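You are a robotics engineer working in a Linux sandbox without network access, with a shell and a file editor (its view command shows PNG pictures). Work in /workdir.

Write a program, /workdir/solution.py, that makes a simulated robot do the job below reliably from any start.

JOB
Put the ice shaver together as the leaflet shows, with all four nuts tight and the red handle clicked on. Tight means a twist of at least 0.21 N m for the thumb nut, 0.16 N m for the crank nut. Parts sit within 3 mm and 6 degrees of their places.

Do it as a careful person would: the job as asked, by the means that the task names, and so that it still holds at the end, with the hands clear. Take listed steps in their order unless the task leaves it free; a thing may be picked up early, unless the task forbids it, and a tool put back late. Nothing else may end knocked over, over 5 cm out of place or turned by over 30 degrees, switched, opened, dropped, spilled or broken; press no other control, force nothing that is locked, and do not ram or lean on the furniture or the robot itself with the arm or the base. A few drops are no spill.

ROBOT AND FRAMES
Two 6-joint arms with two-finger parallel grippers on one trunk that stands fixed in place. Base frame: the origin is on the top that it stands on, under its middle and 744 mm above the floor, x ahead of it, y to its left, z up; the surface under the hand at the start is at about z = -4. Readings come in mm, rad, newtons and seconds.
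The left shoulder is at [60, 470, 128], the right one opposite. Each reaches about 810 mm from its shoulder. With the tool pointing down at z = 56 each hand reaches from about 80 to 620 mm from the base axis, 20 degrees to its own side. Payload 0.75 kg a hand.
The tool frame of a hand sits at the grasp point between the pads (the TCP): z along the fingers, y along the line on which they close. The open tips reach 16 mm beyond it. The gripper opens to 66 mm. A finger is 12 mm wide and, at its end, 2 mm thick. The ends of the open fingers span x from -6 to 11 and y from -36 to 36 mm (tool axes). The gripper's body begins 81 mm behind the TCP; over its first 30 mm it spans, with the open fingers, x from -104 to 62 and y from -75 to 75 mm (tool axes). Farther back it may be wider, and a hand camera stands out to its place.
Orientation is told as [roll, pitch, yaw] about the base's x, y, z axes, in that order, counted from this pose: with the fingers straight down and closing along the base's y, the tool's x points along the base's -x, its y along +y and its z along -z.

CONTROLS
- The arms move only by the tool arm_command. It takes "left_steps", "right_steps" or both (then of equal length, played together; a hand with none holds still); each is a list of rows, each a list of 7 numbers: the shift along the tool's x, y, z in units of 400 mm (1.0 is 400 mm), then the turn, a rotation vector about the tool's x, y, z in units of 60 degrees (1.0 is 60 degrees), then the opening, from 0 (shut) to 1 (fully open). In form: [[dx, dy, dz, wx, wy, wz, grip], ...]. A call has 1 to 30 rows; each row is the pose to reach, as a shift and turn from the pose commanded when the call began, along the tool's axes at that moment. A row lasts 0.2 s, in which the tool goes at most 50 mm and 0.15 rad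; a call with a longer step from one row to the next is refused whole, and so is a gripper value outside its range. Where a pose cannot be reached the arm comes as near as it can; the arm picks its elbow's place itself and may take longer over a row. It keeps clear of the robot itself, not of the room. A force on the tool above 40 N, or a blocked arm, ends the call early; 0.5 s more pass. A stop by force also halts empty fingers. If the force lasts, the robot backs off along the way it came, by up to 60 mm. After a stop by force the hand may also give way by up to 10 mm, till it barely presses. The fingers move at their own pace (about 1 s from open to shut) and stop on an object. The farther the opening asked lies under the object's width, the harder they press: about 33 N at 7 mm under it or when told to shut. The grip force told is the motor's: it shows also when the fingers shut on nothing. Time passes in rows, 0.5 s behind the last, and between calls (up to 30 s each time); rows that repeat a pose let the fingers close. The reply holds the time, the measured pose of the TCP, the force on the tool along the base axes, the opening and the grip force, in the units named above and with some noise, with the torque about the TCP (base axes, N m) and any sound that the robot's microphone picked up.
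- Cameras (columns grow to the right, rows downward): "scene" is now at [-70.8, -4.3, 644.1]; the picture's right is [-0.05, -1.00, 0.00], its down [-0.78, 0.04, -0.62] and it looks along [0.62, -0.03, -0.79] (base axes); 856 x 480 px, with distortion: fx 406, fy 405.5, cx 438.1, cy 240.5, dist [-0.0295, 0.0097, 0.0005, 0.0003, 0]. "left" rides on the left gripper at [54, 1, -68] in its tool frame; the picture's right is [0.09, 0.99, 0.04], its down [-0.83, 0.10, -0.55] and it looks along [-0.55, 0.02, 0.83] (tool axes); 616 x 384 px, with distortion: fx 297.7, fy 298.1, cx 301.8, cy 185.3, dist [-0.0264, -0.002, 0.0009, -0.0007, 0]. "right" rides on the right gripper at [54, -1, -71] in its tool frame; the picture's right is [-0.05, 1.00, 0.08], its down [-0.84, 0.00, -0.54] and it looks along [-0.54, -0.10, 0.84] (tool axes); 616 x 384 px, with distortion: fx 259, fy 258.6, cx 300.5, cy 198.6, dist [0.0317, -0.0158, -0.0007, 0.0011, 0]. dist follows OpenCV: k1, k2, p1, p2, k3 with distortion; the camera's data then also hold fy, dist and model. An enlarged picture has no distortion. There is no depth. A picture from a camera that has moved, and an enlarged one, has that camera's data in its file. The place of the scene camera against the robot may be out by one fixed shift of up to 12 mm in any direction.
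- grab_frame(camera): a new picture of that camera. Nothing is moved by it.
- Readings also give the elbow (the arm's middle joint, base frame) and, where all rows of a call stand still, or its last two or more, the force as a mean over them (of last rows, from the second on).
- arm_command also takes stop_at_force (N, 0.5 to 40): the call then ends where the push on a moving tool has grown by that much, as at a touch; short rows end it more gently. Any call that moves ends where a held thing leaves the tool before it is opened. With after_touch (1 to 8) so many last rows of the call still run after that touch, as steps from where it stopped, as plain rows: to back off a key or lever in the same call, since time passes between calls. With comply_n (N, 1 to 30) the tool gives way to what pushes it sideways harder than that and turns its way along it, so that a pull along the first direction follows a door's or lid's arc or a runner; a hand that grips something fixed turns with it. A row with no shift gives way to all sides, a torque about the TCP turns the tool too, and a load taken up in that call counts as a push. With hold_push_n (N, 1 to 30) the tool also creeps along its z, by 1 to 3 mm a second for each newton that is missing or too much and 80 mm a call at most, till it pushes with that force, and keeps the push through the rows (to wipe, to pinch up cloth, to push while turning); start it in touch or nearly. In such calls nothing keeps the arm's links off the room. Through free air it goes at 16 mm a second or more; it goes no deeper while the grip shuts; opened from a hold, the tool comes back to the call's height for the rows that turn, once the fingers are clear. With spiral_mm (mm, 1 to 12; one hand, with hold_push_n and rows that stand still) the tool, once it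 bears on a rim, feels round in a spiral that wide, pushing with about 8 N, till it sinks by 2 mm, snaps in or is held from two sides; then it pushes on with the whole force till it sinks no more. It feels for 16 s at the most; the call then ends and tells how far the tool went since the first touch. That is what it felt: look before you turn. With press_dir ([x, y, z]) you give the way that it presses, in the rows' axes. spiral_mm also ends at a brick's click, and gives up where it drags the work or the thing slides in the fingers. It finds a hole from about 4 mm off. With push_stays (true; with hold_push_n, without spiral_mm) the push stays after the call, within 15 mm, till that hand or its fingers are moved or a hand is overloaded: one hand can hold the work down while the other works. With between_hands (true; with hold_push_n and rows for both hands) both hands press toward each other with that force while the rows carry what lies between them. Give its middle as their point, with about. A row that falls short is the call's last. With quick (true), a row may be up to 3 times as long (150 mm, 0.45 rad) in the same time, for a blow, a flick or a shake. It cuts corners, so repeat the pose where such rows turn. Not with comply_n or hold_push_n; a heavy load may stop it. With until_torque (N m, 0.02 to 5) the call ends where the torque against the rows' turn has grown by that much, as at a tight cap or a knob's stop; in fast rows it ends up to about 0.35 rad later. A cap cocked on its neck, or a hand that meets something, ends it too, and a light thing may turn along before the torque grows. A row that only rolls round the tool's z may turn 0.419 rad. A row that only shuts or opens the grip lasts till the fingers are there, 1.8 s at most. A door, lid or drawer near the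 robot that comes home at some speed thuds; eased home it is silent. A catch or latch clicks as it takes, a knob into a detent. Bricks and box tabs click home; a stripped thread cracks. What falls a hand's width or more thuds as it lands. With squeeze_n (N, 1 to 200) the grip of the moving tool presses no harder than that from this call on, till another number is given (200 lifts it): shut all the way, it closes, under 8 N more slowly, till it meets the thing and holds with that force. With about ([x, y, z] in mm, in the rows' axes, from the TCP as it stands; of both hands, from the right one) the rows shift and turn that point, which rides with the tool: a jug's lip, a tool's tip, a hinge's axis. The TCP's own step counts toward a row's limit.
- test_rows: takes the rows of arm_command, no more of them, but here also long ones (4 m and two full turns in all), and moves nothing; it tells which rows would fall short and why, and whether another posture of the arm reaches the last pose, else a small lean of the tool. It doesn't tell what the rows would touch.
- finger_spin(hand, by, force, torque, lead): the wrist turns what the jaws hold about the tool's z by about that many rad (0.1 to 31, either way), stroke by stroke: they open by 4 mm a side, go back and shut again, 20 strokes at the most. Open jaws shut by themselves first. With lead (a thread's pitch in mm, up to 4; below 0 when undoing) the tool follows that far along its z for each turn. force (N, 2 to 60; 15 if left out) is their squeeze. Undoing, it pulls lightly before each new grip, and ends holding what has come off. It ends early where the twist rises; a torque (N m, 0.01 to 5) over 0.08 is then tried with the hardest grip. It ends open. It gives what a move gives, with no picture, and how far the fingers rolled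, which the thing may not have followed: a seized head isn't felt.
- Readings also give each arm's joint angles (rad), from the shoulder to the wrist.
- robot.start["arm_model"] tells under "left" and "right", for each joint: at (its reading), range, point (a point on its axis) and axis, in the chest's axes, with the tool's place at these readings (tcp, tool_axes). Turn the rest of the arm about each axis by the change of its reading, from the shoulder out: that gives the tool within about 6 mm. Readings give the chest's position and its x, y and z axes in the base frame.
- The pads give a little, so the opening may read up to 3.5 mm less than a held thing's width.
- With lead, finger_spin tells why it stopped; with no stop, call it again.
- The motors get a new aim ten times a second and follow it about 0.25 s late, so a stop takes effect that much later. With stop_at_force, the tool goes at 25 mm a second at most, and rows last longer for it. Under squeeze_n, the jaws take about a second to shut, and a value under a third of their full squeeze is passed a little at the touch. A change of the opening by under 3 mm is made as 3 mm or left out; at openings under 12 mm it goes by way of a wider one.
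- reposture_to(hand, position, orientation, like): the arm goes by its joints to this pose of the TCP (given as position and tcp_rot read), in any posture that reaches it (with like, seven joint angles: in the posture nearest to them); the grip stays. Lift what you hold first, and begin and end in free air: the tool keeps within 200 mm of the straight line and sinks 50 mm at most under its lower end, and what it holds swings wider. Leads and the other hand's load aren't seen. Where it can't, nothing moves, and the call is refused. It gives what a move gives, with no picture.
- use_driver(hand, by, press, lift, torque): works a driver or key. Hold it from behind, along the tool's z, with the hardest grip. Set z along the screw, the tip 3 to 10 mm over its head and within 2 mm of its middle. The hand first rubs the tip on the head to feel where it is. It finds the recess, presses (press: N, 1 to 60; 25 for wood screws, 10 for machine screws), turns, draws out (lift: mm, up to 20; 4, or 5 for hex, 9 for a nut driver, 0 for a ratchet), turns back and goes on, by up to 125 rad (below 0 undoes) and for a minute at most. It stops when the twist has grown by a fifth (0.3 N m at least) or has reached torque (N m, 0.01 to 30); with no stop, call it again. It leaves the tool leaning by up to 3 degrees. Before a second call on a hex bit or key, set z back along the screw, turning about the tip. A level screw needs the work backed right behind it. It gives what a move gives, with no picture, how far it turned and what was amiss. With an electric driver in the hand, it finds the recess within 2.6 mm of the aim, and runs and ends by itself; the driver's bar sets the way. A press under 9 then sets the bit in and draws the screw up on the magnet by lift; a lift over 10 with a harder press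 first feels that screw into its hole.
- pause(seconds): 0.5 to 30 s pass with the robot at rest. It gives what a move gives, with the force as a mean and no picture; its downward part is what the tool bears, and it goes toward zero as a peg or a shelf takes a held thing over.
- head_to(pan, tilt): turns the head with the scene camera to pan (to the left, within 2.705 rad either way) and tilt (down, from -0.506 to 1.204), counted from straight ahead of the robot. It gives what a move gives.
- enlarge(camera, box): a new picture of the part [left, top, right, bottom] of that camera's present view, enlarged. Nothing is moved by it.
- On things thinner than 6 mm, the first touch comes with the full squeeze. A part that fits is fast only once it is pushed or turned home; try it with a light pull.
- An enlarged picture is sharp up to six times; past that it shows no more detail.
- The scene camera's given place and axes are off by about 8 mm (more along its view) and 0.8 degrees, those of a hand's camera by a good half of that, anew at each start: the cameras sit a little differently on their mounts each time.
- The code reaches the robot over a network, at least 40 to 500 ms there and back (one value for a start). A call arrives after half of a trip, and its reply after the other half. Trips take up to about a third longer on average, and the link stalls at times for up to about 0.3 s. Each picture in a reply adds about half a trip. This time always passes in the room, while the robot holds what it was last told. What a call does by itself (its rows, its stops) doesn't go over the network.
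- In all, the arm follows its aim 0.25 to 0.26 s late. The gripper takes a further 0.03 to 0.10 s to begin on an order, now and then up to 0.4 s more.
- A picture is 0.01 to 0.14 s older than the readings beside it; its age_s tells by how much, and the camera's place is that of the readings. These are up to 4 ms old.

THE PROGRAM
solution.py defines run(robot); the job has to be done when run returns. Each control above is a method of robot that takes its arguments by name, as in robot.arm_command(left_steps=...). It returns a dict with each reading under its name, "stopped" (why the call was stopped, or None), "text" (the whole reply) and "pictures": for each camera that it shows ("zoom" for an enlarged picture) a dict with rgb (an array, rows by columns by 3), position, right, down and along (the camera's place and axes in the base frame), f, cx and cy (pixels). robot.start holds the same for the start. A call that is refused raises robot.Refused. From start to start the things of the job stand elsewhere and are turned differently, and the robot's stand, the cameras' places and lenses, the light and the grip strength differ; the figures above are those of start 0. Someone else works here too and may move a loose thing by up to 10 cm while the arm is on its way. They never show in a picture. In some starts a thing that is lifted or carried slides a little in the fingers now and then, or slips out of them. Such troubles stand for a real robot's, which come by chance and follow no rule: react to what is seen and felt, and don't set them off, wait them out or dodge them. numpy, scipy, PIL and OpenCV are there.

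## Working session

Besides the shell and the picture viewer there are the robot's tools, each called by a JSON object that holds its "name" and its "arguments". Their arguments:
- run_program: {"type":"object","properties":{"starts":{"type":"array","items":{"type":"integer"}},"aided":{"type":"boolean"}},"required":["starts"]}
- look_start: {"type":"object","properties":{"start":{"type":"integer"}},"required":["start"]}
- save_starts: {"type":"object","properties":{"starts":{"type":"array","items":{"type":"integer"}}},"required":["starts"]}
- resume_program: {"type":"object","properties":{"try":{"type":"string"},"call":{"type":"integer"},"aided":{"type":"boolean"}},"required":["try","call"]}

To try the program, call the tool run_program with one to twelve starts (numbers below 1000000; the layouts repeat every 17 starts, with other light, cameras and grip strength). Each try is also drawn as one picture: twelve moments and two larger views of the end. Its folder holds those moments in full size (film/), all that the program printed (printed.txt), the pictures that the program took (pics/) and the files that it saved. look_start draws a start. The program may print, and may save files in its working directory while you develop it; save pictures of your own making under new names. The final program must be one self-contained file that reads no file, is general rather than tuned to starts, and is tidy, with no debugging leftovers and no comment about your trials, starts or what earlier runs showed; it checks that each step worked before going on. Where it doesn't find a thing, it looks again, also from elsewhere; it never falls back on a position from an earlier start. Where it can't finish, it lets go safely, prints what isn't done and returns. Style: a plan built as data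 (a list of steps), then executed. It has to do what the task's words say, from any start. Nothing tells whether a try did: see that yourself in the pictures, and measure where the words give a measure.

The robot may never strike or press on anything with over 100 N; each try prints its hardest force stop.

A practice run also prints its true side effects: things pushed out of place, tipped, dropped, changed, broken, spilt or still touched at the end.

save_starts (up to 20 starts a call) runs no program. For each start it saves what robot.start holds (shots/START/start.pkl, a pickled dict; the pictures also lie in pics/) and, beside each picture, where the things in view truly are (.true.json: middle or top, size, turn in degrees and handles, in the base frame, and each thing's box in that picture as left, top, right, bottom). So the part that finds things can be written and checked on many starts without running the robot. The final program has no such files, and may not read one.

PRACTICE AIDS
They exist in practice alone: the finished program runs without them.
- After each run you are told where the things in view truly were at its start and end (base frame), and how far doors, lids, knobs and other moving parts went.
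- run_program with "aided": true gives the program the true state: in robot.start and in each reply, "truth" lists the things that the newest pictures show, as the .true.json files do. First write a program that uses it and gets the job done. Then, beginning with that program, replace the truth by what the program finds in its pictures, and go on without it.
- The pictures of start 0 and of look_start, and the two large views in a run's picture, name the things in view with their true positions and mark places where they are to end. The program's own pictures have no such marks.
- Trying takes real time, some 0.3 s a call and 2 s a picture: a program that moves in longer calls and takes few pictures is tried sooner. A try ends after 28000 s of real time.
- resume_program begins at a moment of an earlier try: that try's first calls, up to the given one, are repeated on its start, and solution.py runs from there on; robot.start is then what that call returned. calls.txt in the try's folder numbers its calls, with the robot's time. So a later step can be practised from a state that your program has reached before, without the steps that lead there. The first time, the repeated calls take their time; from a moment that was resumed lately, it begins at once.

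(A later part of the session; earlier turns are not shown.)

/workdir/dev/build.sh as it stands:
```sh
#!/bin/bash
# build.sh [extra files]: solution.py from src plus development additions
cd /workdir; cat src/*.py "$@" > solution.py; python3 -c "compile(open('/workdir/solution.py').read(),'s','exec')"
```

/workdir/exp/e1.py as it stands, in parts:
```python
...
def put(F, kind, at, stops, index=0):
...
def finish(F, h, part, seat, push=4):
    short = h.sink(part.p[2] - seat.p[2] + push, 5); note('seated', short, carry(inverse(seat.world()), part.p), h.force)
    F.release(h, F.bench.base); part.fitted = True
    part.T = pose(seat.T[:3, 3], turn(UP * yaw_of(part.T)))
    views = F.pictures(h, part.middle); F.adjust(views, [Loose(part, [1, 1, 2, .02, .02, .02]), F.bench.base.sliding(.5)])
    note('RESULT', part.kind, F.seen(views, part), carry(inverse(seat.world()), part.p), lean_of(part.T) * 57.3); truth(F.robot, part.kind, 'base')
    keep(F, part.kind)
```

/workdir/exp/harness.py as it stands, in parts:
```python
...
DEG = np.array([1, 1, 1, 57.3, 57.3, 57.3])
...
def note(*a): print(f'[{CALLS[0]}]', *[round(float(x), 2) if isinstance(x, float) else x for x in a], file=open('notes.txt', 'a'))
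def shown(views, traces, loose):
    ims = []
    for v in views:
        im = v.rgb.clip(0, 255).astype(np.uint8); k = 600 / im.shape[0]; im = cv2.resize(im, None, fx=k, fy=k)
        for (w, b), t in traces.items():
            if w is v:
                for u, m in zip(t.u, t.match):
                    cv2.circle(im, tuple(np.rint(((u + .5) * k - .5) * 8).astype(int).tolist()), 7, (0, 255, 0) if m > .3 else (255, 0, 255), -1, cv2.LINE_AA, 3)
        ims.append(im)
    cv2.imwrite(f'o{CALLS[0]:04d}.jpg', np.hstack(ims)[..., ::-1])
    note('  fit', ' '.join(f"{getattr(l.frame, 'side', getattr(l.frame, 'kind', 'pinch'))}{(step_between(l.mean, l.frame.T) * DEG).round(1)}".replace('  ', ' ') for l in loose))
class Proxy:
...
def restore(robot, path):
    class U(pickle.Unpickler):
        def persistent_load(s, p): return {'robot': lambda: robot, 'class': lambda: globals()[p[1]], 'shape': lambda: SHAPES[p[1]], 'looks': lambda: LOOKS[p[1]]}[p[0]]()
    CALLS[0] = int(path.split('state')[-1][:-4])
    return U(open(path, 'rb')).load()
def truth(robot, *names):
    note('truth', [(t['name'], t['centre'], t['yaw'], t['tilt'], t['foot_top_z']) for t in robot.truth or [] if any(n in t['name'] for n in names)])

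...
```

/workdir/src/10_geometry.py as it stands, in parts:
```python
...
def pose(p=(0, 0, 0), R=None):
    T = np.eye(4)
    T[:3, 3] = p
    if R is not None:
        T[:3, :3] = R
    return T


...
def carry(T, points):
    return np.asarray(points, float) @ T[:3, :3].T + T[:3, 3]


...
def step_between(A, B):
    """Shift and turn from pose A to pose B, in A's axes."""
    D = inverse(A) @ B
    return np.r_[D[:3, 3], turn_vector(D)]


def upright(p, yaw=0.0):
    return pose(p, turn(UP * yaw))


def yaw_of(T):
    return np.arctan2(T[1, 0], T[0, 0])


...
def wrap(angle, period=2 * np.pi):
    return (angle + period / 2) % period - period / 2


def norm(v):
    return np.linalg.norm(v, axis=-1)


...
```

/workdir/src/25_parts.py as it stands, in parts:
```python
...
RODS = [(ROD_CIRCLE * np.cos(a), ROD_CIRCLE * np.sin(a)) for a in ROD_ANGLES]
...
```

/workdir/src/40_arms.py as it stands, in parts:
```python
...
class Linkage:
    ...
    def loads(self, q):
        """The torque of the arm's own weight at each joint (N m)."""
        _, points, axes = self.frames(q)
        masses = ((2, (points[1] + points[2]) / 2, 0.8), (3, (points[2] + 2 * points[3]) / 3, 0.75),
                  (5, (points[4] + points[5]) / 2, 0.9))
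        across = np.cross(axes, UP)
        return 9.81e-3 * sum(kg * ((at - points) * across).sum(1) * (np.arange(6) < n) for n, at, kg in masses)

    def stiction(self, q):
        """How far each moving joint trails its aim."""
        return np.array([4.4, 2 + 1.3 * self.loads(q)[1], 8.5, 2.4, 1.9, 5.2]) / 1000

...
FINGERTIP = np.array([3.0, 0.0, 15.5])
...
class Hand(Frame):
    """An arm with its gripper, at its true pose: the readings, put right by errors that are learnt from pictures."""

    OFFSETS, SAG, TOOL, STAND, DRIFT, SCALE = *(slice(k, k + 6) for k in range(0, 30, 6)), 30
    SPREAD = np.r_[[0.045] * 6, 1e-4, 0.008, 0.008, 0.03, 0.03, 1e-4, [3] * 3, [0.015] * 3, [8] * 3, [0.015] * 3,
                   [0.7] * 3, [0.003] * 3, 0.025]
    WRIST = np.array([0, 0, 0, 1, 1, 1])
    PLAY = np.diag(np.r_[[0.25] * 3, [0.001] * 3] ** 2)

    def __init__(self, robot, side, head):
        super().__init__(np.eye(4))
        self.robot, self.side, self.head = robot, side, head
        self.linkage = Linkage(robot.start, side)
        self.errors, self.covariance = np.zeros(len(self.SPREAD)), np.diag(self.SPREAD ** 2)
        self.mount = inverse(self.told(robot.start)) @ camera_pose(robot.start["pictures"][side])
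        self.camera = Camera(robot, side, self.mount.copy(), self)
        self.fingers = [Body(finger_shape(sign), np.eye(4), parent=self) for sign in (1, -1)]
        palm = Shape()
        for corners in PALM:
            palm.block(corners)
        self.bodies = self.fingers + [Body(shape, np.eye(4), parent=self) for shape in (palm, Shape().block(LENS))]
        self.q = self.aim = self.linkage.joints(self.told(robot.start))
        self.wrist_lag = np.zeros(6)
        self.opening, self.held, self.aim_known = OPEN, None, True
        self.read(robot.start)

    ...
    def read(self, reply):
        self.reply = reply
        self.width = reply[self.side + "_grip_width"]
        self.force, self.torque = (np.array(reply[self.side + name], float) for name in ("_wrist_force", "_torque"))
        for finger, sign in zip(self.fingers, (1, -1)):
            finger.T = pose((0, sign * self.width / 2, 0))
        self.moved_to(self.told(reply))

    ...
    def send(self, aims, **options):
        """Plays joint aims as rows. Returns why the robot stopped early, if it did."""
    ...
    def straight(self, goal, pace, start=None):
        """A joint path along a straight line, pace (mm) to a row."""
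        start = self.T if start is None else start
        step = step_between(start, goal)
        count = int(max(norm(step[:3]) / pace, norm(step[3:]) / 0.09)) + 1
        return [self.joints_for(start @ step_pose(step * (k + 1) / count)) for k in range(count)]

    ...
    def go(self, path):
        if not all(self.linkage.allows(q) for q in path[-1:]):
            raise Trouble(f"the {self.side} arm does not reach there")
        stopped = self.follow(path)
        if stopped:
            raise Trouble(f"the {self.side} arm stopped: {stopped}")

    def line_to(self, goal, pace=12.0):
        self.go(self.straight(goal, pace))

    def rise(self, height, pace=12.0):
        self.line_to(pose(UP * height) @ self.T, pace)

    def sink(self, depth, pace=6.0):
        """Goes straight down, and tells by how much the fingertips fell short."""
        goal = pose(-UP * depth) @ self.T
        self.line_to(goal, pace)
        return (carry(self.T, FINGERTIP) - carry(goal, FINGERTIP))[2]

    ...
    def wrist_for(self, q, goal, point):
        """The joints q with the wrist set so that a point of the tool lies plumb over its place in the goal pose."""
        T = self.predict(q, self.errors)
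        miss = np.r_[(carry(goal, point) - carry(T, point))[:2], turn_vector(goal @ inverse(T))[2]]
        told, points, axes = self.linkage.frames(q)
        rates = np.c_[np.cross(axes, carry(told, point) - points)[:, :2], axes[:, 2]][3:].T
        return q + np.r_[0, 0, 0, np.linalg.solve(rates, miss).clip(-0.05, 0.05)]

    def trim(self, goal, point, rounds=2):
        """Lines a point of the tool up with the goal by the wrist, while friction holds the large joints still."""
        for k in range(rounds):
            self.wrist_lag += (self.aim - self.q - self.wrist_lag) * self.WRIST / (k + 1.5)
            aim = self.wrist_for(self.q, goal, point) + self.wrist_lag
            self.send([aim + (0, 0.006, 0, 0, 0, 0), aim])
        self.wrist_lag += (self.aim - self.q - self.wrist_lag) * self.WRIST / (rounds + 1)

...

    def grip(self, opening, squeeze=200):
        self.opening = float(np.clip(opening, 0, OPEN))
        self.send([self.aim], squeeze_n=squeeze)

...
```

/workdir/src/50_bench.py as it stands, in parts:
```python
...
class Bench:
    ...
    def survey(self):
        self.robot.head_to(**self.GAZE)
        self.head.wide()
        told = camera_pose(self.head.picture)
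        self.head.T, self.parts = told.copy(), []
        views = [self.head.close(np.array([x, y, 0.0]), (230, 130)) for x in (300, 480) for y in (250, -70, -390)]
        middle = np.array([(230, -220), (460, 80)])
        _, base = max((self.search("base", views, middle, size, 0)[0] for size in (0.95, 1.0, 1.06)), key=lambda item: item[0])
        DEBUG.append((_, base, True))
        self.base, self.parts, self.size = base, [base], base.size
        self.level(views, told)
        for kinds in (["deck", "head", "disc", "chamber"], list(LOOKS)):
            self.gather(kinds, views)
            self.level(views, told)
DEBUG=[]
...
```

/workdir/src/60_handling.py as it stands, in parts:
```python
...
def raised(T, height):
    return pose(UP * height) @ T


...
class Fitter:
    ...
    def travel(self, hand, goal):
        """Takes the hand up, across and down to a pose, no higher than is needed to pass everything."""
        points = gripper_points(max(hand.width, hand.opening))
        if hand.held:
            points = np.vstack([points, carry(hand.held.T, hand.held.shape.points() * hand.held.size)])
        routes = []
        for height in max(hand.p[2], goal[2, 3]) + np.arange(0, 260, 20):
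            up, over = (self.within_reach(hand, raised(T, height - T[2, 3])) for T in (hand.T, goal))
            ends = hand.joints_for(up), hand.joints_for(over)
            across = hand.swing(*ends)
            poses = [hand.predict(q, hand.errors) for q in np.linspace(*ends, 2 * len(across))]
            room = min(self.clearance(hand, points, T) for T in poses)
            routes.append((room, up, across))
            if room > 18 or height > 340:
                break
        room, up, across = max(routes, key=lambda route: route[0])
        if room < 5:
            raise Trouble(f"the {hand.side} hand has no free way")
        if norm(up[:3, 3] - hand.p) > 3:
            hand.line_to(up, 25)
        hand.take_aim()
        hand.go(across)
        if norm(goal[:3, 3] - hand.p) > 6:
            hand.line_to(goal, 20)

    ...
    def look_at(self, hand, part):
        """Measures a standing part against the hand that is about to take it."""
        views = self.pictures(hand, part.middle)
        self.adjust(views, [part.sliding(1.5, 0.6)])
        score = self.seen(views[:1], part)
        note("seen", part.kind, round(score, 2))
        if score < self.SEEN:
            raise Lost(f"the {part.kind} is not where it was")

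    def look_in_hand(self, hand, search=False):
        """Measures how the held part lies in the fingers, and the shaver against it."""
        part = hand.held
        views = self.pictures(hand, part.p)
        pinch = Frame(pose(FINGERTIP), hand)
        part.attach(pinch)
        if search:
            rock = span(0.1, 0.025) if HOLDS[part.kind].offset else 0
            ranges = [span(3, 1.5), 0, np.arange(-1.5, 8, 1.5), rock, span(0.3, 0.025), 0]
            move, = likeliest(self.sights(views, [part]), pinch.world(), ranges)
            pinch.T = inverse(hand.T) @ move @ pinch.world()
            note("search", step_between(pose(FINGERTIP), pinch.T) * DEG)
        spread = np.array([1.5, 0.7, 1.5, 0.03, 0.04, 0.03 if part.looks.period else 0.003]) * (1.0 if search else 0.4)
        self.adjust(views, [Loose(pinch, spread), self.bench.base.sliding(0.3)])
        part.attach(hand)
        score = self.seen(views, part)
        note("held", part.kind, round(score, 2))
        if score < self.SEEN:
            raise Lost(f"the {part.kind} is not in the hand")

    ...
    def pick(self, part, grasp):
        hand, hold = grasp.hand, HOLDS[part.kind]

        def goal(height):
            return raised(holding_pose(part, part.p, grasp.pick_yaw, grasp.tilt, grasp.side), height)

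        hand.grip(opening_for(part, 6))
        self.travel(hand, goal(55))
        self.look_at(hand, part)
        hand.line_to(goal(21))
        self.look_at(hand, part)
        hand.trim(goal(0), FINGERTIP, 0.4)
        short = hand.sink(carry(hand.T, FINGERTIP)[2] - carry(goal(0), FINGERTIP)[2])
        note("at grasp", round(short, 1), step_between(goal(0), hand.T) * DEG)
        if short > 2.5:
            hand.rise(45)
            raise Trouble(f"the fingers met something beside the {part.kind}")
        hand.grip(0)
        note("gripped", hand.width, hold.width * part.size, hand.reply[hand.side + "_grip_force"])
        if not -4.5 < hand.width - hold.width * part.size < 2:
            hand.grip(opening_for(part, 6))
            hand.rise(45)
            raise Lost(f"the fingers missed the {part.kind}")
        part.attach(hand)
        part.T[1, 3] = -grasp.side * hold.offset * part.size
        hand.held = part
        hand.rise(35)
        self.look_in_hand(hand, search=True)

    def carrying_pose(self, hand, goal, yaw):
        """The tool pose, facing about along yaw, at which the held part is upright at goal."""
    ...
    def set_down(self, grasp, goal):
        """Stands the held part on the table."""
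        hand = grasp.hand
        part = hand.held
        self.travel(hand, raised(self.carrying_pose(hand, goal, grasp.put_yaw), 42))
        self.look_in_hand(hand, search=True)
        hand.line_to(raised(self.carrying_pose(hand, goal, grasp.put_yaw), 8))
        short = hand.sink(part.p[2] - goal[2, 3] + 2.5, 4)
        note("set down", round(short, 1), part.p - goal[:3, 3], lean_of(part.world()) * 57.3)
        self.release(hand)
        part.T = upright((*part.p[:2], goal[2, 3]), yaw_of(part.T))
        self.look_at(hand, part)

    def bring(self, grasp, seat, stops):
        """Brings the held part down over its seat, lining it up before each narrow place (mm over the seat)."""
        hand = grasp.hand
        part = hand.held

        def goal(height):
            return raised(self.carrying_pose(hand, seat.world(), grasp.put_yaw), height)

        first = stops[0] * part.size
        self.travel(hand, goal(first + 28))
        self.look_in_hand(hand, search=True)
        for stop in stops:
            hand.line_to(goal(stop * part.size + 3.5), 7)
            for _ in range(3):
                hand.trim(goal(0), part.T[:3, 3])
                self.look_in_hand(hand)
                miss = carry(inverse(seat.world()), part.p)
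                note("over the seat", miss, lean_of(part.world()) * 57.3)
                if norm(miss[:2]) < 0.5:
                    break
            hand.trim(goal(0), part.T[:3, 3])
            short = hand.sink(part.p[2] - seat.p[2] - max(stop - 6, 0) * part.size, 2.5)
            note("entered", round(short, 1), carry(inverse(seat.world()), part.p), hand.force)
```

```bash
cd /workdir; python3 - <<'EOF'
import re
p='src/40_arms.py'; s=open(p).read()
s=s.replace("np.array([4.4, 2 + 1.3 * self.loads(q)[1], 8.5, 2.4, 1.9, 5.2])","np.array([4.0, 2 + 1.3 * self.loads(q)[1], 10.0, 2.4, 4.0, 5.2])")
s=s.replace("        self.wrist_lag = np.zeros(6)\n","").replace("    WRIST = np.array([0, 0, 0, 1, 1, 1])\n","")
i=s.index('    def trim(self'); j=s.index('    def grip(self')
s=s[:i]+'''    def trim(self, goal, point, within=0.5):
        """Lines a point of the tool up with the goal by the wrist, while friction holds the large joints still."""
        for _ in range(4):
            if norm((carry(goal, point) - carry(self.T, point))[:2]) > within:
                aim = self.wrist_for(self.q, goal, point)
                aim += np.clip(aim - self.q, -0.001, 0.001)
                self.send([aim + (0, 0.006, 0, 0, 0, 0), aim])

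    def dip(self, goal, point, depth):
        """Lowers a trimmed tool a little by the shoulder alone, and tells by how much it fell short."""
        height = carry(self.T, point)[2]
        lean = depth / norm((carry(self.T, point) - self.linkage.shoulder)[:2])
        lead = self.linkage.stiction(self.q) * (0, 1, 0, 0, 0, 0)
        shares = np.linspace(0, 1, int(depth / 4) + 2)
        self.send([self.wrist_for(self.q + (0, lean * share, 0, 0, 0, 0), goal, point) + lead for share in shares])
        return carry(self.T, point)[2] - height + depth

'''+s[j:]
open(p,'w').write(s)
p='src/60_handling.py'; s=open(p).read()
s=s.replace("        hand.trim(goal(0), FINGERTIP, 0.4)\n        short = hand.sink(carry(hand.T, FINGERTIP)[2] - carry(goal(0), FINGERTIP)[2])\n","        hand.line_to(goal(0), 6)\n        short = (carry(hand.T, FINGERTIP) - carry(goal(0), FINGERTIP))[2]\n")
s=s.replace("        hand.grip(0)\n        note(\"gripped\"","        hand.trim(goal(0), FINGERTIP)\n        hand.grip(0)\n        note(\"gripped\"")
s=s.replace("hold.width * part.size < 2:","hold.width * part.size < 3:")
s=s.replace('''            short = hand.sink(part.p[2] - seat.p[2] - max(stop - 6, 0) * part.size, 2.5)''','''            short = hand.dip(goal(0), part.T[:3, 3], part.p[2] - seat.p[2] - max(stop - 6, 0) * part.size)''')
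open(p,'w').write(s)
p='src/50_bench.py'; s=open(p).read()
s=s.replace("        DEBUG.append((_, base, True))\n","        base.T = upright(base.p, wrap(yaw_of(base.T) + np.pi / 2, 2 * np.pi / 3) - np.pi / 2)\n")
open(p,'w').write(s)
EOF
cat > exp/r.py <<'EOF'
def run(robot):
    robot = Proxy(robot); F = restore(robot,'/workdir/runs/016_start16/state55.pkl'); B=F.bench
    B.base.T = upright(B.base.p, wrap(yaw_of(B.base.T) + np.pi / 2, 2 * np.pi / 3) - np.pi / 2)
    try:
        finish(F,*put(F,'cup',(0,0,15),(5,)))
        finish(F,*put(F,'leg',(*RODS[0],15),(102,)))
    except Trouble as e: note(traceback.format_exc())
EOF
dev/build.sh exp/harness.py exp/e1.py exp/r.py
cat > dev/last.sh <<'EOF'
#!/bin/bash
cd /workdir; d=$(ls -d runs/*/ | tail -1); echo $d; cat $d/notes.txt | sed 's/  */ /g' | cut -c1-${1:-220}
EOF
chmod +x dev/last.sh
```

```text
(no output)
```

{"name": "resume_program", "arguments": {"try": "016_start16", "call": 55, "aided": true}}

```text
start 16: the program ran to its end; ended at 233 s after 129 calls; force stops 0; side effects: the hand isn't clear of shaver base; picture: runs/017_start16/film.png
truly, at the start (base frame, mm): shaver base middle [384.0, -79.0, 55.0], turned -104.0 degrees; steel ice cup middle [309.0, 69.0, 31.0], turned -121.0 degrees; shaver leg middle [470.0, 309.0, 45.0], turned -155.0 degrees; shaver leg middle [424.0, 298.0, 45.0], turned -117.0 degrees; shaver leg middle [368.0, 272.0, 45.0], turned -110.0 degrees; shaver deck middle [436.0, 174.0, 18.0], turned 93.0 degrees; grating disc middle [457.0, -280.0, 13.0], turned -127.0 degrees; ice chamber middle [461.0, -383.0, 36.0], turned -100.0 degrees; spiked pusher middle [461.0, -450.0, 64.0], turned 128.0 degrees; chamber head middle [385.0, -363.0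, 16.0], turned -113.0 degrees; brass bush middle [392.0, -276.0, 16.0], turned -91.0 degrees; crank arm middle [327.0, -303.0, 26.0], turned -89.0 degrees; thumb nut middle [281.0, 274.0, 12.0], turned -50.0 degrees; thumb nut middle [284.0, 215.0, 12.0], turned 155.0 degrees; thumb nut middle [333.0, -381.0, 12.0], turned 33.0 degrees; crank nut middle [308.0, 140.0, 12.0], turned 139.0 degrees
truly, at the end (base frame, mm): shaver base middle [384.0, -79.0, 55.0], turned -104.0 degrees; steel ice cup middle [385.0, -77.0, 39.0], turned -138.0 degrees; shaver leg middle [470.0, 309.0, 45.0], turned -155.0 degrees; shaver leg middle [424.0, 298.0, 45.0], turned -117.0 degrees; shaver leg middle [456.0, -97.0, 53.0], turned 129.0 degrees; shaver deck middle [436.0, 174.0, 18.0], turned 93.0 degrees; grating disc middle [457.0, -280.0, 13.0], turned -127.0 degrees; ice chamber middle [461.0, -383.0, 36.0], turned -100.0 degrees; spiked pusher middle [461.0, -450.0, 64.0], turned 128.0 degrees; chamber head middle [385.0, -363.0, 16.0], turned -113.0 degrees; brass bush middle [392.0, -276.0, 16.0], turned -91.0 degrees; crank arm middle [327.0, -303.0, 26.0], turned -89.0 degrees; thumb nut middle [281.0, 274.0, 12.0], turned -50.0 degrees; thumb nut middle [284.0, 215.0, 12.0], turned 155.0 degrees; thumb nut middle [333.0, -381.0, 12.0], turned 33.0 degrees; crank nut middle [308.0, 140.0, 12.0], turned 139.0 degrees
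```

```bash
cd /workdir; dev/last.sh
```

```text
runs/017_start16/
[55] choose right cup 2.5 [20. 60. 45.]
[61] fit right[ 0.2 -0.9 0.7 0.2 0.3 -0.1] cup[ 0.1 0. 0.3 0. -0. 0. ]
[61] seen cup 0.65
[64] fit right[-0.1 -0.2 -0.2 -0.1 0. -0. ] cup[ 0.3 -0.1 0. 0. -0. 0. ]
[64] seen cup 0.64
[65] at grasp -3.5 [ 1.88 -0.97 3.05 0.12 0.15 -0.04]
[70] gripped 3.1 1.0 24.3
[73] search [-1.5 0. 3. 2.86 -1.43 -0. ]
[73] fit right[-0.1 -0.8 0.1 -0.1 0. -0. ] pinch[ 0.6 0.6 -1.9 -0.3 0.3 0. ] base[-0. 0.2 0. 0. 0. -0. ]
[73] held cup 0.56
[80] localise left 0.05 0.6 [-0.54 1.66 1.43 0.26 -0.09 0.07]
[84] search [ 0. 0. -0. 0. 0. 0.]
[84] fit right[-0.7 -0.8 0.5 0. -0.2 -0.1] left[ 0.8 -1.1 -0.6 -0.2 0. 0.1] pinch[ 0.8 0.9 -1.1 -1.3 1. 0. ] base[ 0. -0.1 0. -0. -0. 0.1]
[84] held cup 0.65
[92] fit right[ 0. 0.5 0.3 -0. 0. -0.1] left[ 0.5 -0.4 0.1 -0. -0.1 -0. ] pinch[-0. 0. -0.1 0.2 -0.2 -0. ] base[-0. -0. -0. -0. -0. -0.]
[92] held cup 0.67
[92] over the seat [-1.06 0.33 5.26] 0.41
[96] fit right[ 0.2 -0.4 -0.1 0. 0. -0. ] left[ 0.3 -0.1 0.1 -0. -0.1 0. ] pinch[-0. 0. 0. 0. -0. -0.] base[ 0. 0.1 0. 0. -0. -0. ]
[96] held cup 0.67
[96] over the seat [ 0.06 -0.05 4.97] 0.25
[97] entered 1.1 [-0.32 0.08 1.05] [-2.2 -4.7 2.8]
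[98] seated 4.61 [-1.93 0.76 0.52] [-0.6 -2.3 12.2]
[104] fit right[-0.2 -0. 0.1 -0.1 -0. 0. ] left[-0.2 -0. -0. 0. 0.1 -0. ] cup[ 0.3 1.9 0.4 0.1 -0.4 0. ] base[ 0. -0.1 -0. -0. -0. -0. ]
[104] RESULT cup 0.68 [-1.87 0.41 0.39] 0.43
[104] truth [('shaver base', [384.0, -79.0, 55.0], -104.0, 0, [-3.0, 114.0]), ('steel ice cup', [385.0, -77.0, 39.0], -138.0, 0, [13.0, 65.0])]
[104] === STATE cup t 144.6 cpu 4
[104] choose right leg inf [ 10. -180. -180.]
[104] choose left leg inf None
[107] choose left leg 0.7 [ 0. 0. -75.]
[112] fit left[-0.4 0.3 0.2 0. -0.1 -0. ] leg[ 0. -0. -0.2 -0. -0. -0. ]
[112] seen leg 0.79
[115] fit left[-0.2 0.6 0.3 -0. 0. 0. ] leg[ 0.1 0.1 -0.1 -0. -0. -0. ]
[115] seen leg 0.78
[116] at grasp -1.1 [ 0.8 0.83 1.13 0.04 0.11 -0.02]
[118] gripped 18.0 20.0 24.1
[121] search [0. 0. 0. 0. 0. 0.]
[121] fit left[ 0. 0. -0. 0. -0. 0.1] pinch[-0. 0.4 -0. -0.2 0. -0. ] base[0. 0. 0. 0. 0. 0.]
[121] held leg 0.76
[124] search [-0. 0. -0. 0. 0. 0.]
[124] fit left[-0.1 0. 0.6 0. 0. -0.1] pinch[-0.1 0. 0.1 0. -0. -0. ] base[-0. 0. 0. -0. 0. -0.1]
[124] held leg 0.74
[126] set down 1.9 [-0.95 4.36 -0.56] 0.66
[131] fit left[ 0.1 -0.3 -0.2 -0. -0. -0. ] leg[ 1. 0. -0.1 -0. -0. 0. ]
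[131] seen leg 0.78
[134] choose right leg 2.5 [20. 90. 45.]
[140] fit right[-0.5 0.1 1.1 0.1 -0.1 -0.1] leg[ 0.2 0.6 0.3 -0. -0. 0. ]
[140] seen leg 0.78
[143] fit right[-0.7 0.3 0.1 0. 0.1 -0. ] leg[-0.7 -0.2 -0.1 -0. 0. 0. ]
[143] seen leg 0.74
[144] at grasp -2.4 [1.57 0.38 1.98 0.15 0.14 0.22]
[149] gripped 18.9 20.0 23.4
[152] search [-0. -0. -1.5 0. -1.43 0. ]
[152] fit right[ 0. 0.1 0.6 -0. -0.1 0.1] pinch[-0.5 0.7 1.2 -0.3 1.2 0. ] base[0. 0. 0. 0. 0. 0.]
[152] held leg 0.73
[158] localise left 0.04 0.59 [-0.39 -0.14 0.33 -0.09 -0.04 -0.01]
[162] search [0. 0. 0. 0. 0. 0.]
[162] fit right[ 0.4 0.2 0.1 -0.1 0.1 -0. ] left[-0.3 0.1 -0.3 0.1 0.2 -0.1] pinch[-0.2 -0. 0.3 0.1 0.1 -0. ] base[ 0.1 -0.2 -0. -0. -0. 0.1]
[162] held leg 0.79
[166] fit right[-0.1 -0.5 -0. -0. -0. -0. ] left[-0.2 0.1 -0.1 0. 0. 0. ] pinch[ 0. -0. -0. 0. -0. -0.] base[ 0. 0. -0. -0. -0. -0.]
[166] held leg 0.75
[166] over the seat [ 0.71 0.06 102.62] 0.44
[171] fit right[-0.2 0.2 0.2 -0. 0. 0. ] left[-0.2 -0. 0. -0. 0. 0. ] pinch[-0. 0. -0. 0. -0. -0.] base[ 0. 0. -0. -0. -0. 0.]
[171] held leg 0.76
[171] over the seat [ -0.49 -0.29 102.47] 0.27
[176] fit right[ 0. -0. -0. -0. -0. -0.] left[-0.1 0.1 -0.1 0. 0. -0. ] pinch[ 0.1 -0. -0. -0. 0. 0. ] base[-0. -0. -0. -0. -0. 0.]
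[176] held leg 0.75
[176] over the seat [ 0.21 0.3 102.03] 0.31
[177] entered -0.2 [ 0.04 -0.45 95.77] [-2.4 -2.5 0.8]
[178] seated 4.82 [0.4 0.2 0.82] [ 0.6 1. 11.9]
[184] fit right[ 0. 0.1 -0. -0. -0.1 -0. ] left[ 0.4 0.1 0. 0. -0. 0. ] leg[ 0.5 0.4 0.5 0.1 -0.1 -0. ] base[-0.1 -0. 0. -0. -0. -0. ]
[184] RESULT leg 0.75 [0.58 0.2 0.51] 0.09
[184] truth [('shaver base', [384.0, -79.0, 55.0], -104.0, 0, [-3.0, 114.0]), ('shaver leg', [470.0, 309.0, 45.0], -155.0, 0, [5.0, 85.0]), ('shaver leg', [424.0, 298.0, 45.0], -117.0, 0, [5.0, 85.0]), ('shaver leg', [45
[184] === STATE leg t 232.7 cpu 9
```

```bash
cd /workdir; cat dev/mont.py; tail -3 runs/017_start16/calls.txt; cat > dev/ov.py <<'EOF'
import sys,glob,cv2,numpy as np
a=sys.argv[1:]
d=sorted(glob.glob('/workdir/runs/*/'))[-1]
if '_' in a[0]: d='/workdir/runs/'+a.pop(0)+'/'
ims=[cv2.imread(d+'o%04d.jpg'%int(n)) for n in a]; w=max(i.shape[1] for i in ims)
W=np.vstack([np.pad(i,((0,0),(0,w-i.shape[1]),(0,0))) for i in ims]); k=min(1,1900/w)
cv2.imwrite('/workdir/dev/a.jpg',cv2.resize(W,None,fx=k,fy=k,interpolation=cv2.INTER_AREA))
EOF
python3 dev/ov.py 96 176
```

```text
import sys
from PIL import Image
out=sys.argv[1]; nc=int(sys.argv[2]); sc=float(sys.argv[3]); fs=sys.argv[4:]
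ims=[Image.open(f).convert('RGB') for f in fs]
ims=[i.resize((int(i.width*sc),int(i.height*sc)),Image.LANCZOS) for i in ims]
w=max(i.width for i in ims);h=max(i.height for i in ims)
W=Image.new('RGB',(w*nc,h*((len(ims)+nc-1)//nc)))
for j,i in enumerate(ims): W.paste(i,((j%nc)*w,(j//nc)*h))
W.save(out)
182 232.7 s grab_frame
183 232.8 s enlarge
184 232.9 s enlarge
```

View /workdir/dev/a.jpg

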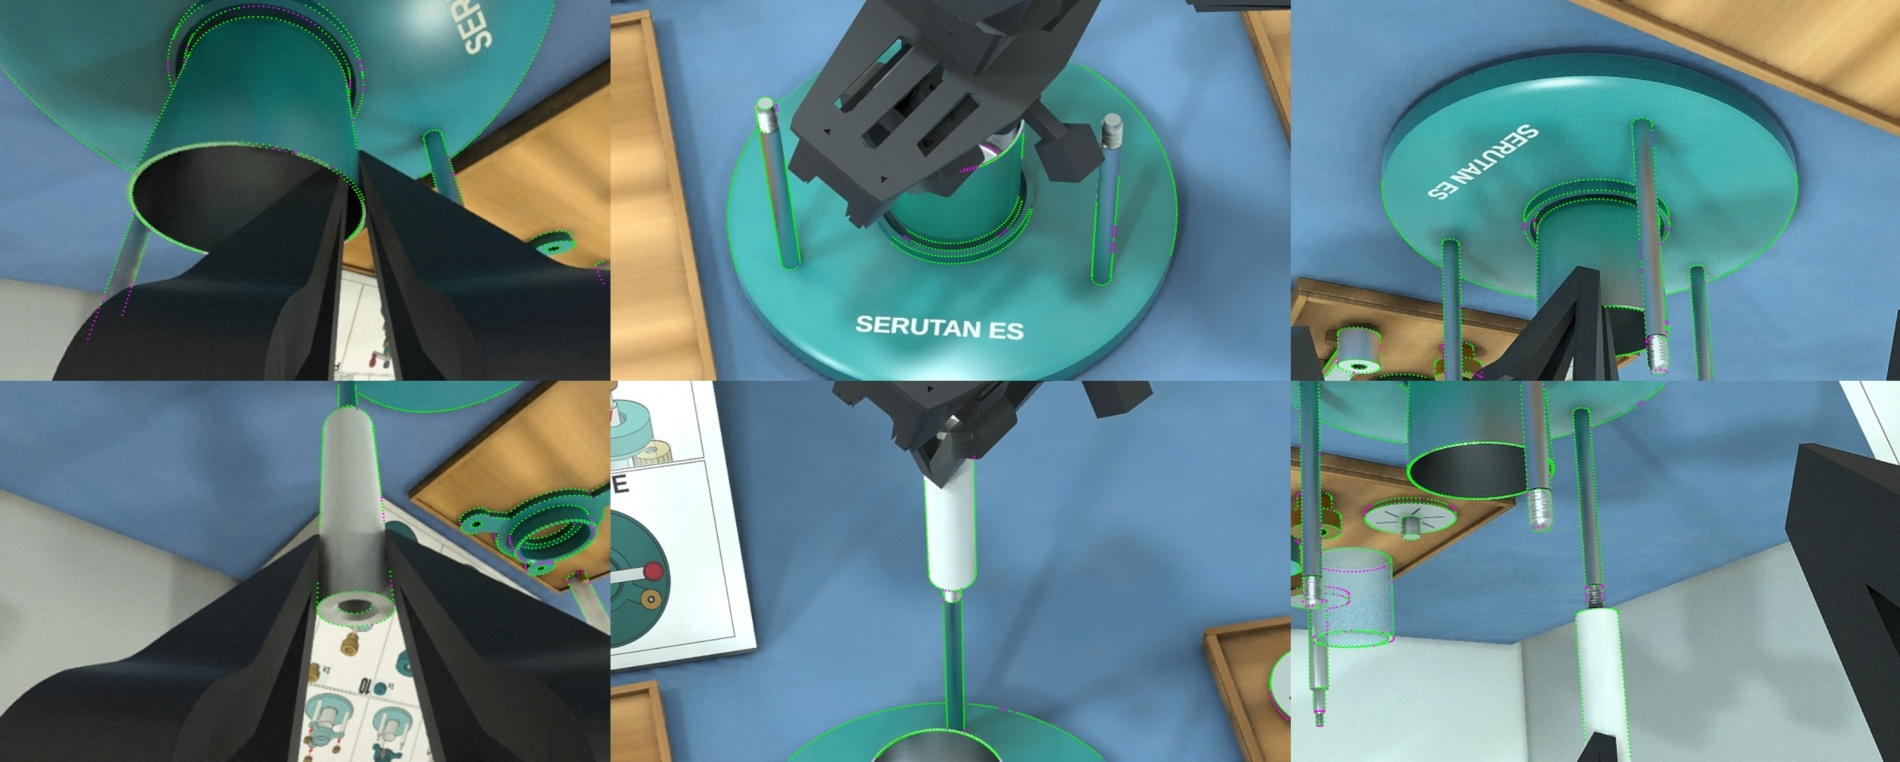

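```bash
cd /workdir; sed 's/  */ /g' runs/017_start16/moves.txt | awk '{print}' | sed 's/daim \[[^]]*\]//' | cut -d't' -f1-3 | cut -c1-150 | grep -E "^(5[89]|6[2-9]|8[1-9]|11[036]|12[256]|13[678]|14[1-9]|159|163) "
```

```text
58 right 29  dq [ 1289.1 1325.4 -1504.8 -86.3 -153.7 220.4] lag [-0.3 5.1 -5. 0.2 2.4 0.8] F [2.2 5.1 3.3] [-0.11 0.11 0.06] 13.3 t 106.8
59 right 8  dq [ -15.8 7.8 492.6 0.1 -493.7 28.5] lag [-0.8 15.2 -1.6 -4.9 3.5 4.9] F [0.4 2.3 4. ] [-0.07 0.04 0.12] 13.3 t 108.9
62 right 3  dq [ 2.1 15.8 81.7 -3.8 -100.1 9.4] lag [ 4.9 16.8 -2.6 -4.1 0.1 6.1] F [0.3 1.5 2.3] [-0.12 0.03 0.08] 13.3 t 110.5
65 right 4  dq [ 0.1 24.7 31.8 -10.7 -59. 10.9] lag [ 5.2 11.5 2.8 -0.7 2.4 5.4] F [1.7 1.4 3. ] [-0.09 0.04 0.08] 13.3 t 112.2
66 right 2  dq [-0.4 1.2 0.1 6.3 -1.1 -1.3] lag [ 0.4 -1.2 -0.1 -0.9 -4.6 -0.1] F [-1.6 -4.3 -0.8] [ 0.02 -0.04 -0.01] 13.3 t 113.2
67 right 2  dq [ 0.9 -1.1 4.3 -1. -8. 2.9] lag [-0.9 1.1 -4.3 -0.3 2.7 -3.3] F [ 0.4 1.5 -0.1] [ 0.09 -0.04 -0.08] 13.3 t 114.1
68 right 2  dq [ 0.2 1.4 -1.2 -2.9 -5. 0.4] lag [-0.2 -1.4 1.2 -1.2 2.5 -2.2] F [3.1 8.9 0.4] [-0.11 0.1 -0.02] 13.3 t 115.1
69 right 2  dq [-0.6 0.1 -4.6 -3.7 14.2 -1.1] lag [ 0.6 -0.1 4.6 2.3 -8.6 -1.2] F [-1.3 -6.2 0.2] [-0.08 0.07 0.03] 13.3 t 116.0
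81 right 1  dq [ 3.5 -0.9 4.1 6.2 -5. 1.2] lag [ 2.9 -13. 6.6 0.1 -2.4 -8.1] F [ 4.7 5.8 -1.1] [ 0.04 -0.08 -0.05] 3.1 t 130.8
85 right 4  dq [ 6.6 28.1 51.5 -38.2 -88. 26.9] lag [ 4.6 8.8 4.7 -3. 0.5 7.2] F [0.8 0. 2.9] [-0.08 0.08 0.04] 3.1 t 133.3
86 right 2  dq [-1.3 0.5 2.1 -0.9 -2.7 -3.1] lag [ 1.3 -0.5 -2.1 -0.7 -3.5 6.3] F [-0.8 -2.4 -1. ] [-0.06 0.11 0.05] 3.1 t 134.2
87 right 2  dq [ 0.6 0.7 -1.2 -2.9 -8.2 2.9] lag [-0.6 -0.7 1.2 7.6 1. 0.7] F [1.4 0.6 0.6] [ 0.09 -0.04 0.11] 3.1 t 135.2
88 right 2  dq [ 0.6 -0.9 1.3 8. 5.8 1. ] lag [-0.6 0.9 -1.3 -1.7 -1.1 -0.4] F [-1.8 -0.2 -0.7] [-0.11 0.01 -0.02] 3.1 t 136.1
89 right 2  dq [-0.4 1.1 -1.8 -5.7 -6.8 0.3] lag [ 0.4 -1.1 1.8 -0.7 2.1 2.3] F [1.9 1.3 0.2] [0.11 0. 0.08] 3.1 t 137.1
110 left 3  dq [ -4.3 39.2 151.3 -3.8 -186.6 0.3] lag [-0.8 5.5 11.6 1. -9.9 6.5] F [ 1.2 -0.6 3.1] [0.03 0.11 0.03] 31.9 t 158.7
113 left 3  dq [ 0.4 41.7 69.4 0.5 -110.1 3.9] lag [ 5.4 2.6 12.5 2.8 -6.2 2.4] F [ 0.3 -0.8 2.8] [0.01 0.09 0.06] 31.9 t 160.2
116 left 4  dq [ 3.3 22.3 45.1 -3.3 -72.1 -0.9] lag [ 2.2 10.4 4.4 -0.6 -0.5 -7.5] F [1. 0.3 3.7] [-0.02 0.14 -0.05] 31.9 t 161.9
122 left 16  dq [-903.6 323.1 -497.6 -10.3 165.5 409.3] lag [ -1.5 15.8 -14.2 -1.5 -0.9 5.3] F [-1.3 10.6 -1.3] [-0.11 -0.03 0.15] 18.0 t 169.4
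125 left 3  dq [ 2.7 30.2 68.2 -2.1 -95.3 3.9] lag [ 3.5 14.9 4.7 -0.8 -8.5 4.3] F [-0.1 -1.6 2.4] [ 0.1 -0.06 0.04] 18.0 t 171.0
126 left 3  dq [ 0.7 7.2 17.8 -2.6 -21.2 2.9] lag [ 2.6 16.1 9.9 1.6 -11.7 1.8] F [ 0.7 -5.3 11. ] [ 0.32 -0.05 0.07] 18.0 t 172.2
137 right 28  dq [1509. 855.9 -748.4 2.8 -450.5 -68.3] lag [ -1.6 12.4 -20. 3.6 4.3 -7.4] F [ -0.8 -10.7 -5.3] [-0.13 0.07 0.02] 32.2 t 192.4
138 right 7  dq [ -8.4 41.6 406.6 6.1 -445.9 -9.4] lag [-7. 13.7 4.8 1.9 -3.7 -9.4] F [-0.9 0.9 3.4] [-0.13 -0.03 -0.08] 32.2 t 194.4
141 right 3  dq [ -2.1 39.5 70.8 0.6 -112.8 -0.7] lag [ -9.3 7.8 0.3 6.8 8. -15.5] F [0. 1.8 3.8] [-0.1 -0.01 -0.08] 32.2 t 195.9
144 right 3  dq [ -3.9 26.8 32.6 1.3 -61.8 -4. ] lag [ -6.2 8.4 5.2 7.7 1. -14.9] F [-0.5 2.1 2.9] [-0.17 -0.04 -0.03] 32.2 t 197.4
145 right 2  dq [ 0.6 0.1 3.2 -1.7 -2.9 -6.6] lag [-0.6 -0.1 -3.2 -1.3 -2.4 1.8] F [-0.7 -1.9 -1.1] [-0.02 0.07 -0.01] 32.2 t 198.4
146 right 2  dq [-0.3 0.3 -0.6 0.3 -0.7 -0.4] lag [ 0.3 -0.3 0.6 -3.6 -7.1 5.9] F [-0.5 -2.7 -0.5] [0.11 0.05 0. ] 32.2 t 199.3
147 right 2  dq [0. 0. 0. 0. 0. 0.] lag [ 0. 0. 0. -2.7 -6.2 5.1] F [-0.3 -2.6 -1.2] [0.12 0.06 0.01] 32.2 t 200.3
148 right 2  dq [-0.4 -0.3 0.5 -0.2 -0.4 -2.1] lag [ 0.4 0.3 -0.5 -2.5 -5.8 7.1] F [-0.1 -3.8 -1.5] [0.11 0. 0.03] 32.2 t 201.3
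149 right 1  dq [ 0.1 -0.7 1.4 -6.2 -8.4 2.6] lag [ 0.2 1. -1.9 3.8 2.6 4.5] F [0.8 0.6 0.7] [-0.12 0.06 0.06] 18.9 t 202.4
159 right 1  dq [ 3.4 2.4 -3.1 0.4 -8.9 5.6] lag [ 7.2 11.4 -9.9 -1.7 -1.7 4.6] F [-7.3 -7.6 -2.5] [-0.21 -0.03 0.11] 18.9 t 216.3
163 right 4  dq [ 3.6 -1.1 88.3 -2.4 -81.8 7.6] lag [ 3.4 -17.6 10.8 -0.9 -6.4 1.2] F [11.8 10.5 3. ] [-0.07 0.1 0.11] 18.9 t 218.3
```

```bash
cd /workdir; python3 - <<'EOF'
p='src/40_arms.py'; s=open(p).read()
s=s.replace('''    def line_to(self, goal, pace=12.0):
        self.go(self.straight(goal, pace))
''','''    def line_to(self, goal, pace=12.0):
        self.go(self.straight(goal, pace))

    def glide(self, goal, pace=10.0):
        """A slow move in free air, whose end also shows how far the robot's aim is from where it was believed."""
        start, path = self.q, self.straight(goal, pace)
        self.go(path)
        moved = np.abs(self.q - start) > 0.6 * self.linkage.stiction(start)
        self.aim = self.aim + 0.3 * moved * np.clip(self.q - path[-1], -0.012, 0.012)
''')
open(p,'w').write(s)
p='src/60_handling.py'; s=open(p).read()
s=s.replace("            hand.line_to(goal, 20)","            hand.glide(goal, 18)")
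s=s.replace("hand.line_to(goal(21))","hand.glide(goal(21))").replace("hand.trim(goal(0), FINGERTIP)","hand.trim(goal(0), FINGERTIP, 1.2)")
s=s.replace("hand.line_to(goal(stop * part.size + 3.5), 7)","hand.line_to(goal(stop * part.size + 4), 7)")
s=s.replace("hand.line_to(raised(self.carrying_pose(hand, goal, grasp.put_yaw), 8))","hand.glide(raised(self.carrying_pose(hand, goal, grasp.put_yaw), 8))")
s=s.replace("if norm(miss[:2]) < 0.5:","if norm(miss[:2]) < 0.7:").replace("            hand.trim(goal(0), part.T[:3, 3])\n            short","            short")
open(p,'w').write(s)
p='exp/harness.py'; s=open(p).read()
s=s.replace("    note('  fit',","    if any(np.abs(step_between(l.mean, l.frame.T) * DEG * [1,1,1,1.5,1.5,1.5]).max() > 1.5 for l in loose): note('  fit',")
s=s.replace("""(t['name'], t['centre'], t['yaw'], t['tilt'], t['foot_top_z']) for t in robot.truth or [] if any(n in t['name'] for n in names)])""","""(t['name'][-6:], *t['centre'][:2], t['yaw'], t['tilt'], t['foot_top_z']) for t in robot.truth or [] if any(n in t['name'] for n in names) and -230 < t['centre'][1] < 50])""")
open(p,'w').write(s)
p='src/60_handling.py'; s=open(p).read()
s=s.replace('''            note("search", step_between(pose(FINGERTIP), pinch.T) * DEG)''','''            if norm(step_between(pose(FINGERTIP), pinch.T) * DEG) > 2.2: note("search", step_between(pose(FINGERTIP), pinch.T) * DEG)''')
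s=s.replace('''        note("seen", part''','''        if score < 0.55: note("seen", part''').replace('''        note("held", part''','''        if score < 0.55: note("held", part''')
open(p,'w').write(s)
EOF
cat > exp/r.py <<'EOF'
def run(robot):
    robot = Proxy(robot); F = restore(robot,'/workdir/runs/017_start16/state184.pkl'); B=F.bench
    try:
        finish(F,*put(F,'leg',(*RODS[1],15),(102,)))
        finish(F,*put(F,'leg',(*RODS[2],15),(102,)))
        finish(F,*put(F,'deck',(0,0,95),(22,)))
    except Exception as e: note(traceback.format_exc())
EOF
dev/build.sh exp/harness.py exp/e1.py exp/r.py
```

```text
(no output)
```

{"name": "resume_program", "arguments": {"try": "017_start16", "call": 184, "aided": true}}

```text
start 16: the program ran to its end; ended at 433 s after 166 calls; force stops 0; side effects: shaver deck is still touched; picture: runs/018_start16/film.png
truly, at the start (base frame, mm): shaver base middle [384.0, -79.0, 55.0], turned -104.0 degrees; steel ice cup middle [309.0, 69.0, 31.0], turned -121.0 degrees; shaver leg middle [470.0, 309.0, 45.0], turned -155.0 degrees; shaver leg middle [424.0, 298.0, 45.0], turned -117.0 degrees; shaver leg middle [368.0, 272.0, 45.0], turned -110.0 degrees; shaver deck middle [436.0, 174.0, 18.0], turned 93.0 degrees; grating disc middle [457.0, -280.0, 13.0], turned -127.0 degrees; ice chamber middle [461.0, -383.0, 36.0], turned -100.0 degrees; spiked pusher middle [461.0, -450.0, 64.0], turned 128.0 degrees; chamber head middle [385.0, -363.0, 16.0], turned -113.0 degrees; brass bush middle [392.0, -276.0, 16.0], turned -91.0 degrees; crank arm middle [327.0, -303.0, 26.0], turned -89.0 degrees; thumb nut middle [281.0, 274.0, 12.0], turned -50.0 degrees; thumb nut middle [284.0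, 215.0, 12.0], turned 155.0 degrees; thumb nut middle [333.0, -381.0, 12.0], turned 33.0 degrees; crank nut middle [308.0, 140.0, 12.0], turned 139.0 degrees
truly, at the end (base frame, mm): shaver base middle [384.0, -79.0, 55.0], turned -104.0 degrees; steel ice cup middle [385.0, -77.0, 39.0], turned -138.0 degrees; shaver leg middle [333.0, -133.0, 53.0], turned 100.0 degrees; shaver leg middle [363.0, -7.0, 53.0], turned 124.0 degrees; shaver leg middle [456.0, -97.0, 53.0], turned 129.0 degrees; shaver deck middle [90.0, -3.0, 74.0], turned 92.0 degrees; grating disc middle [457.0, -280.0, 13.0], turned -127.0 degrees; ice chamber middle [461.0, -383.0, 36.0], turned -100.0 degrees; spiked pusher middle [461.0, -450.0, 64.0], turned 128.0 degrees; chamber head middle [385.0, -363.0, 16.0], turned -113.0 degrees; brass bush middle [392.0, -276.0, 16.0], turned -91.0 degrees; crank arm middle [327.0, -303.0, 26.0], turned -89.0 degrees; thumb nut middle [333.0, -381.0, 12.0], turned 33.0 degrees; crank handle middle [321.0, -475.0, 26.0], turned -98.0 degrees; frame parts board middle [385.0, 177.0, 9.0], turned -86.0 degrees; drive parts board middle [399.0, -366.0, 8.0], turned -89.0 degrees
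```

```bash
cd /workdir; dev/last.sh
```

```text
runs/018_start16/
[184] choose right leg inf [ 20. -180. -180.]
[184] choose left leg inf None
[187] choose left leg 0.7 [ 0. 15. -75.]
[196] at grasp -0.9 [-0.11 0.4 0.87 -0.07 0.1 -0.14]
[197] gripped 18.9 20.0 23.7
[205] set down 1.9 [-0.38 3.28 -0.6 ] 0.35
[213] choose right leg 2.5 [20. 90. 60.]
[223] at grasp -1.2 [ 1.96 0.17 0.59 -0.02 0.28 0.1 ]
[226] gripped 18.0 20.0 24.6
[235] localise left 0.04 0.59 [ 0.14 -0.19 -0.06 -0.06 -0.04 0.04]
[246] over the seat [ 0.73 0.23 101.76] 0.55
[253] over the seat [ 0.25 0.46 98.9 ] 0.46
[254] entered 2.1 [-0.69 0.07 98.07] [0.6 1.6 3.7]
[256] seated 4.54 [-1.34 0.5 0.54] [-0.9 1.1 12.8]
[262] RESULT leg 0.77 [-0.47 0.1 0.35] 0.09
[262] truth [('r base', 384.0, -79.0, -104.0, 0, [-3.0, 114.0]), ('er leg', 363.0, -7.0, 124.0, 0, [13.0, 93.0]), ('er leg', 456.0, -97.0, 129.0, 0, [13.0, 93.0])]
[262] === STATE leg t 321.2 cpu 5
[262] choose right leg inf [ 0. -180. -180.]
[262] choose left leg inf None
[265] choose left leg 0.4 [ 0. -15. -75.]
[274] at grasp -0.9 [-0.34 0.31 0.9 -0.08 -0.07 -0.08]
[275] gripped 18.9 20.0 23.8
[285] set down 2.0 [ 1.13 -0.65 -0.54] 0.32
[293] choose right leg 1.5 [ 0. 90. 45.]
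[303] at grasp -0.2 [ 0.26 -0.48 0.2 -0.14 0.05 -0.14]
[304] gripped 18.6 20.0 23.7
[313] localise left 0.04 0.58 [ 0.07 0.39 0.15 0. -0.06 0.07]
[322] over the seat [ 0.21 -0.03 104.37] 0.06
[323] entered -0.6 [ 0.21 -0.29 95.37] [-2.3 -3.2 -0.1]
[324] seated 4.87 [0.5 0.01 0.87] [ 0.9 3.3 13.2]
[330] RESULT leg 0.78 [ 0.7 -0.04 0.66] 0.1
[330] truth [('r base', 384.0, -79.0, -104.0, 0, [-3.0, 114.0]), ('er leg', 333.0, -133.0, 100.0, 0, [13.0, 93.0]), ('er leg', 363.0, -7.0, 124.0, 0, [13.0, 93.0]), ('er leg', 456.0, -97.0, 129.0, 0, [13.0, 93.0])]
[330] === STATE leg t 404.0 cpu 9
[330] choose right deck inf [ 0. 17.01 -180. ]
[330] choose left deck inf None
[332] choose left deck 0.5 [ 0. -75. -75.]
[341] at grasp -2.8 [ 0.42 -0.55 2.85 0.32 0.18 -0.1 ]
[342] gripped 3.4 4.3 23.7
[350] search [ 1.5 0. 1.5 5.73 -0. -0. ]
[350] fit left[ 0.8 0.4 -0.1 0. -0. 0. ] pinch[-1.3 -0.4 0.3 1.2 -0.8 0.8] base[-0.1 0. -0. -0. -0. -0.4]
[350] held deck 0.21
[350] Traceback (most recent call last):
 File "solution.py", line 1439, in run
 finish(F,*put(F,'deck',(0,0,95),(22,)))
 ~~~^^^^^^^^^^^^^^^^^^^^^^^^^
 File "solution.py", line 1418, in put
 g = F.choose(F.left, part, spot, 50); F.pick(part, g); F.set_down(g, spot); F.park(F.left)
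 ~~~~~~~~~~^^^^^^^^^
 File "solution.py", line 1315, in set_down
 self.look_in_hand(hand, search=True)
 ~~~~~~~~~~~~~~~~~^^^^^^^^^^^^^^^^^^^
 File "solution.py", line 1224, in look_in_hand
 raise Lost(f"the {part.kind} is not in the hand")
<run_path>.Lost: the deck is not in the hand
```

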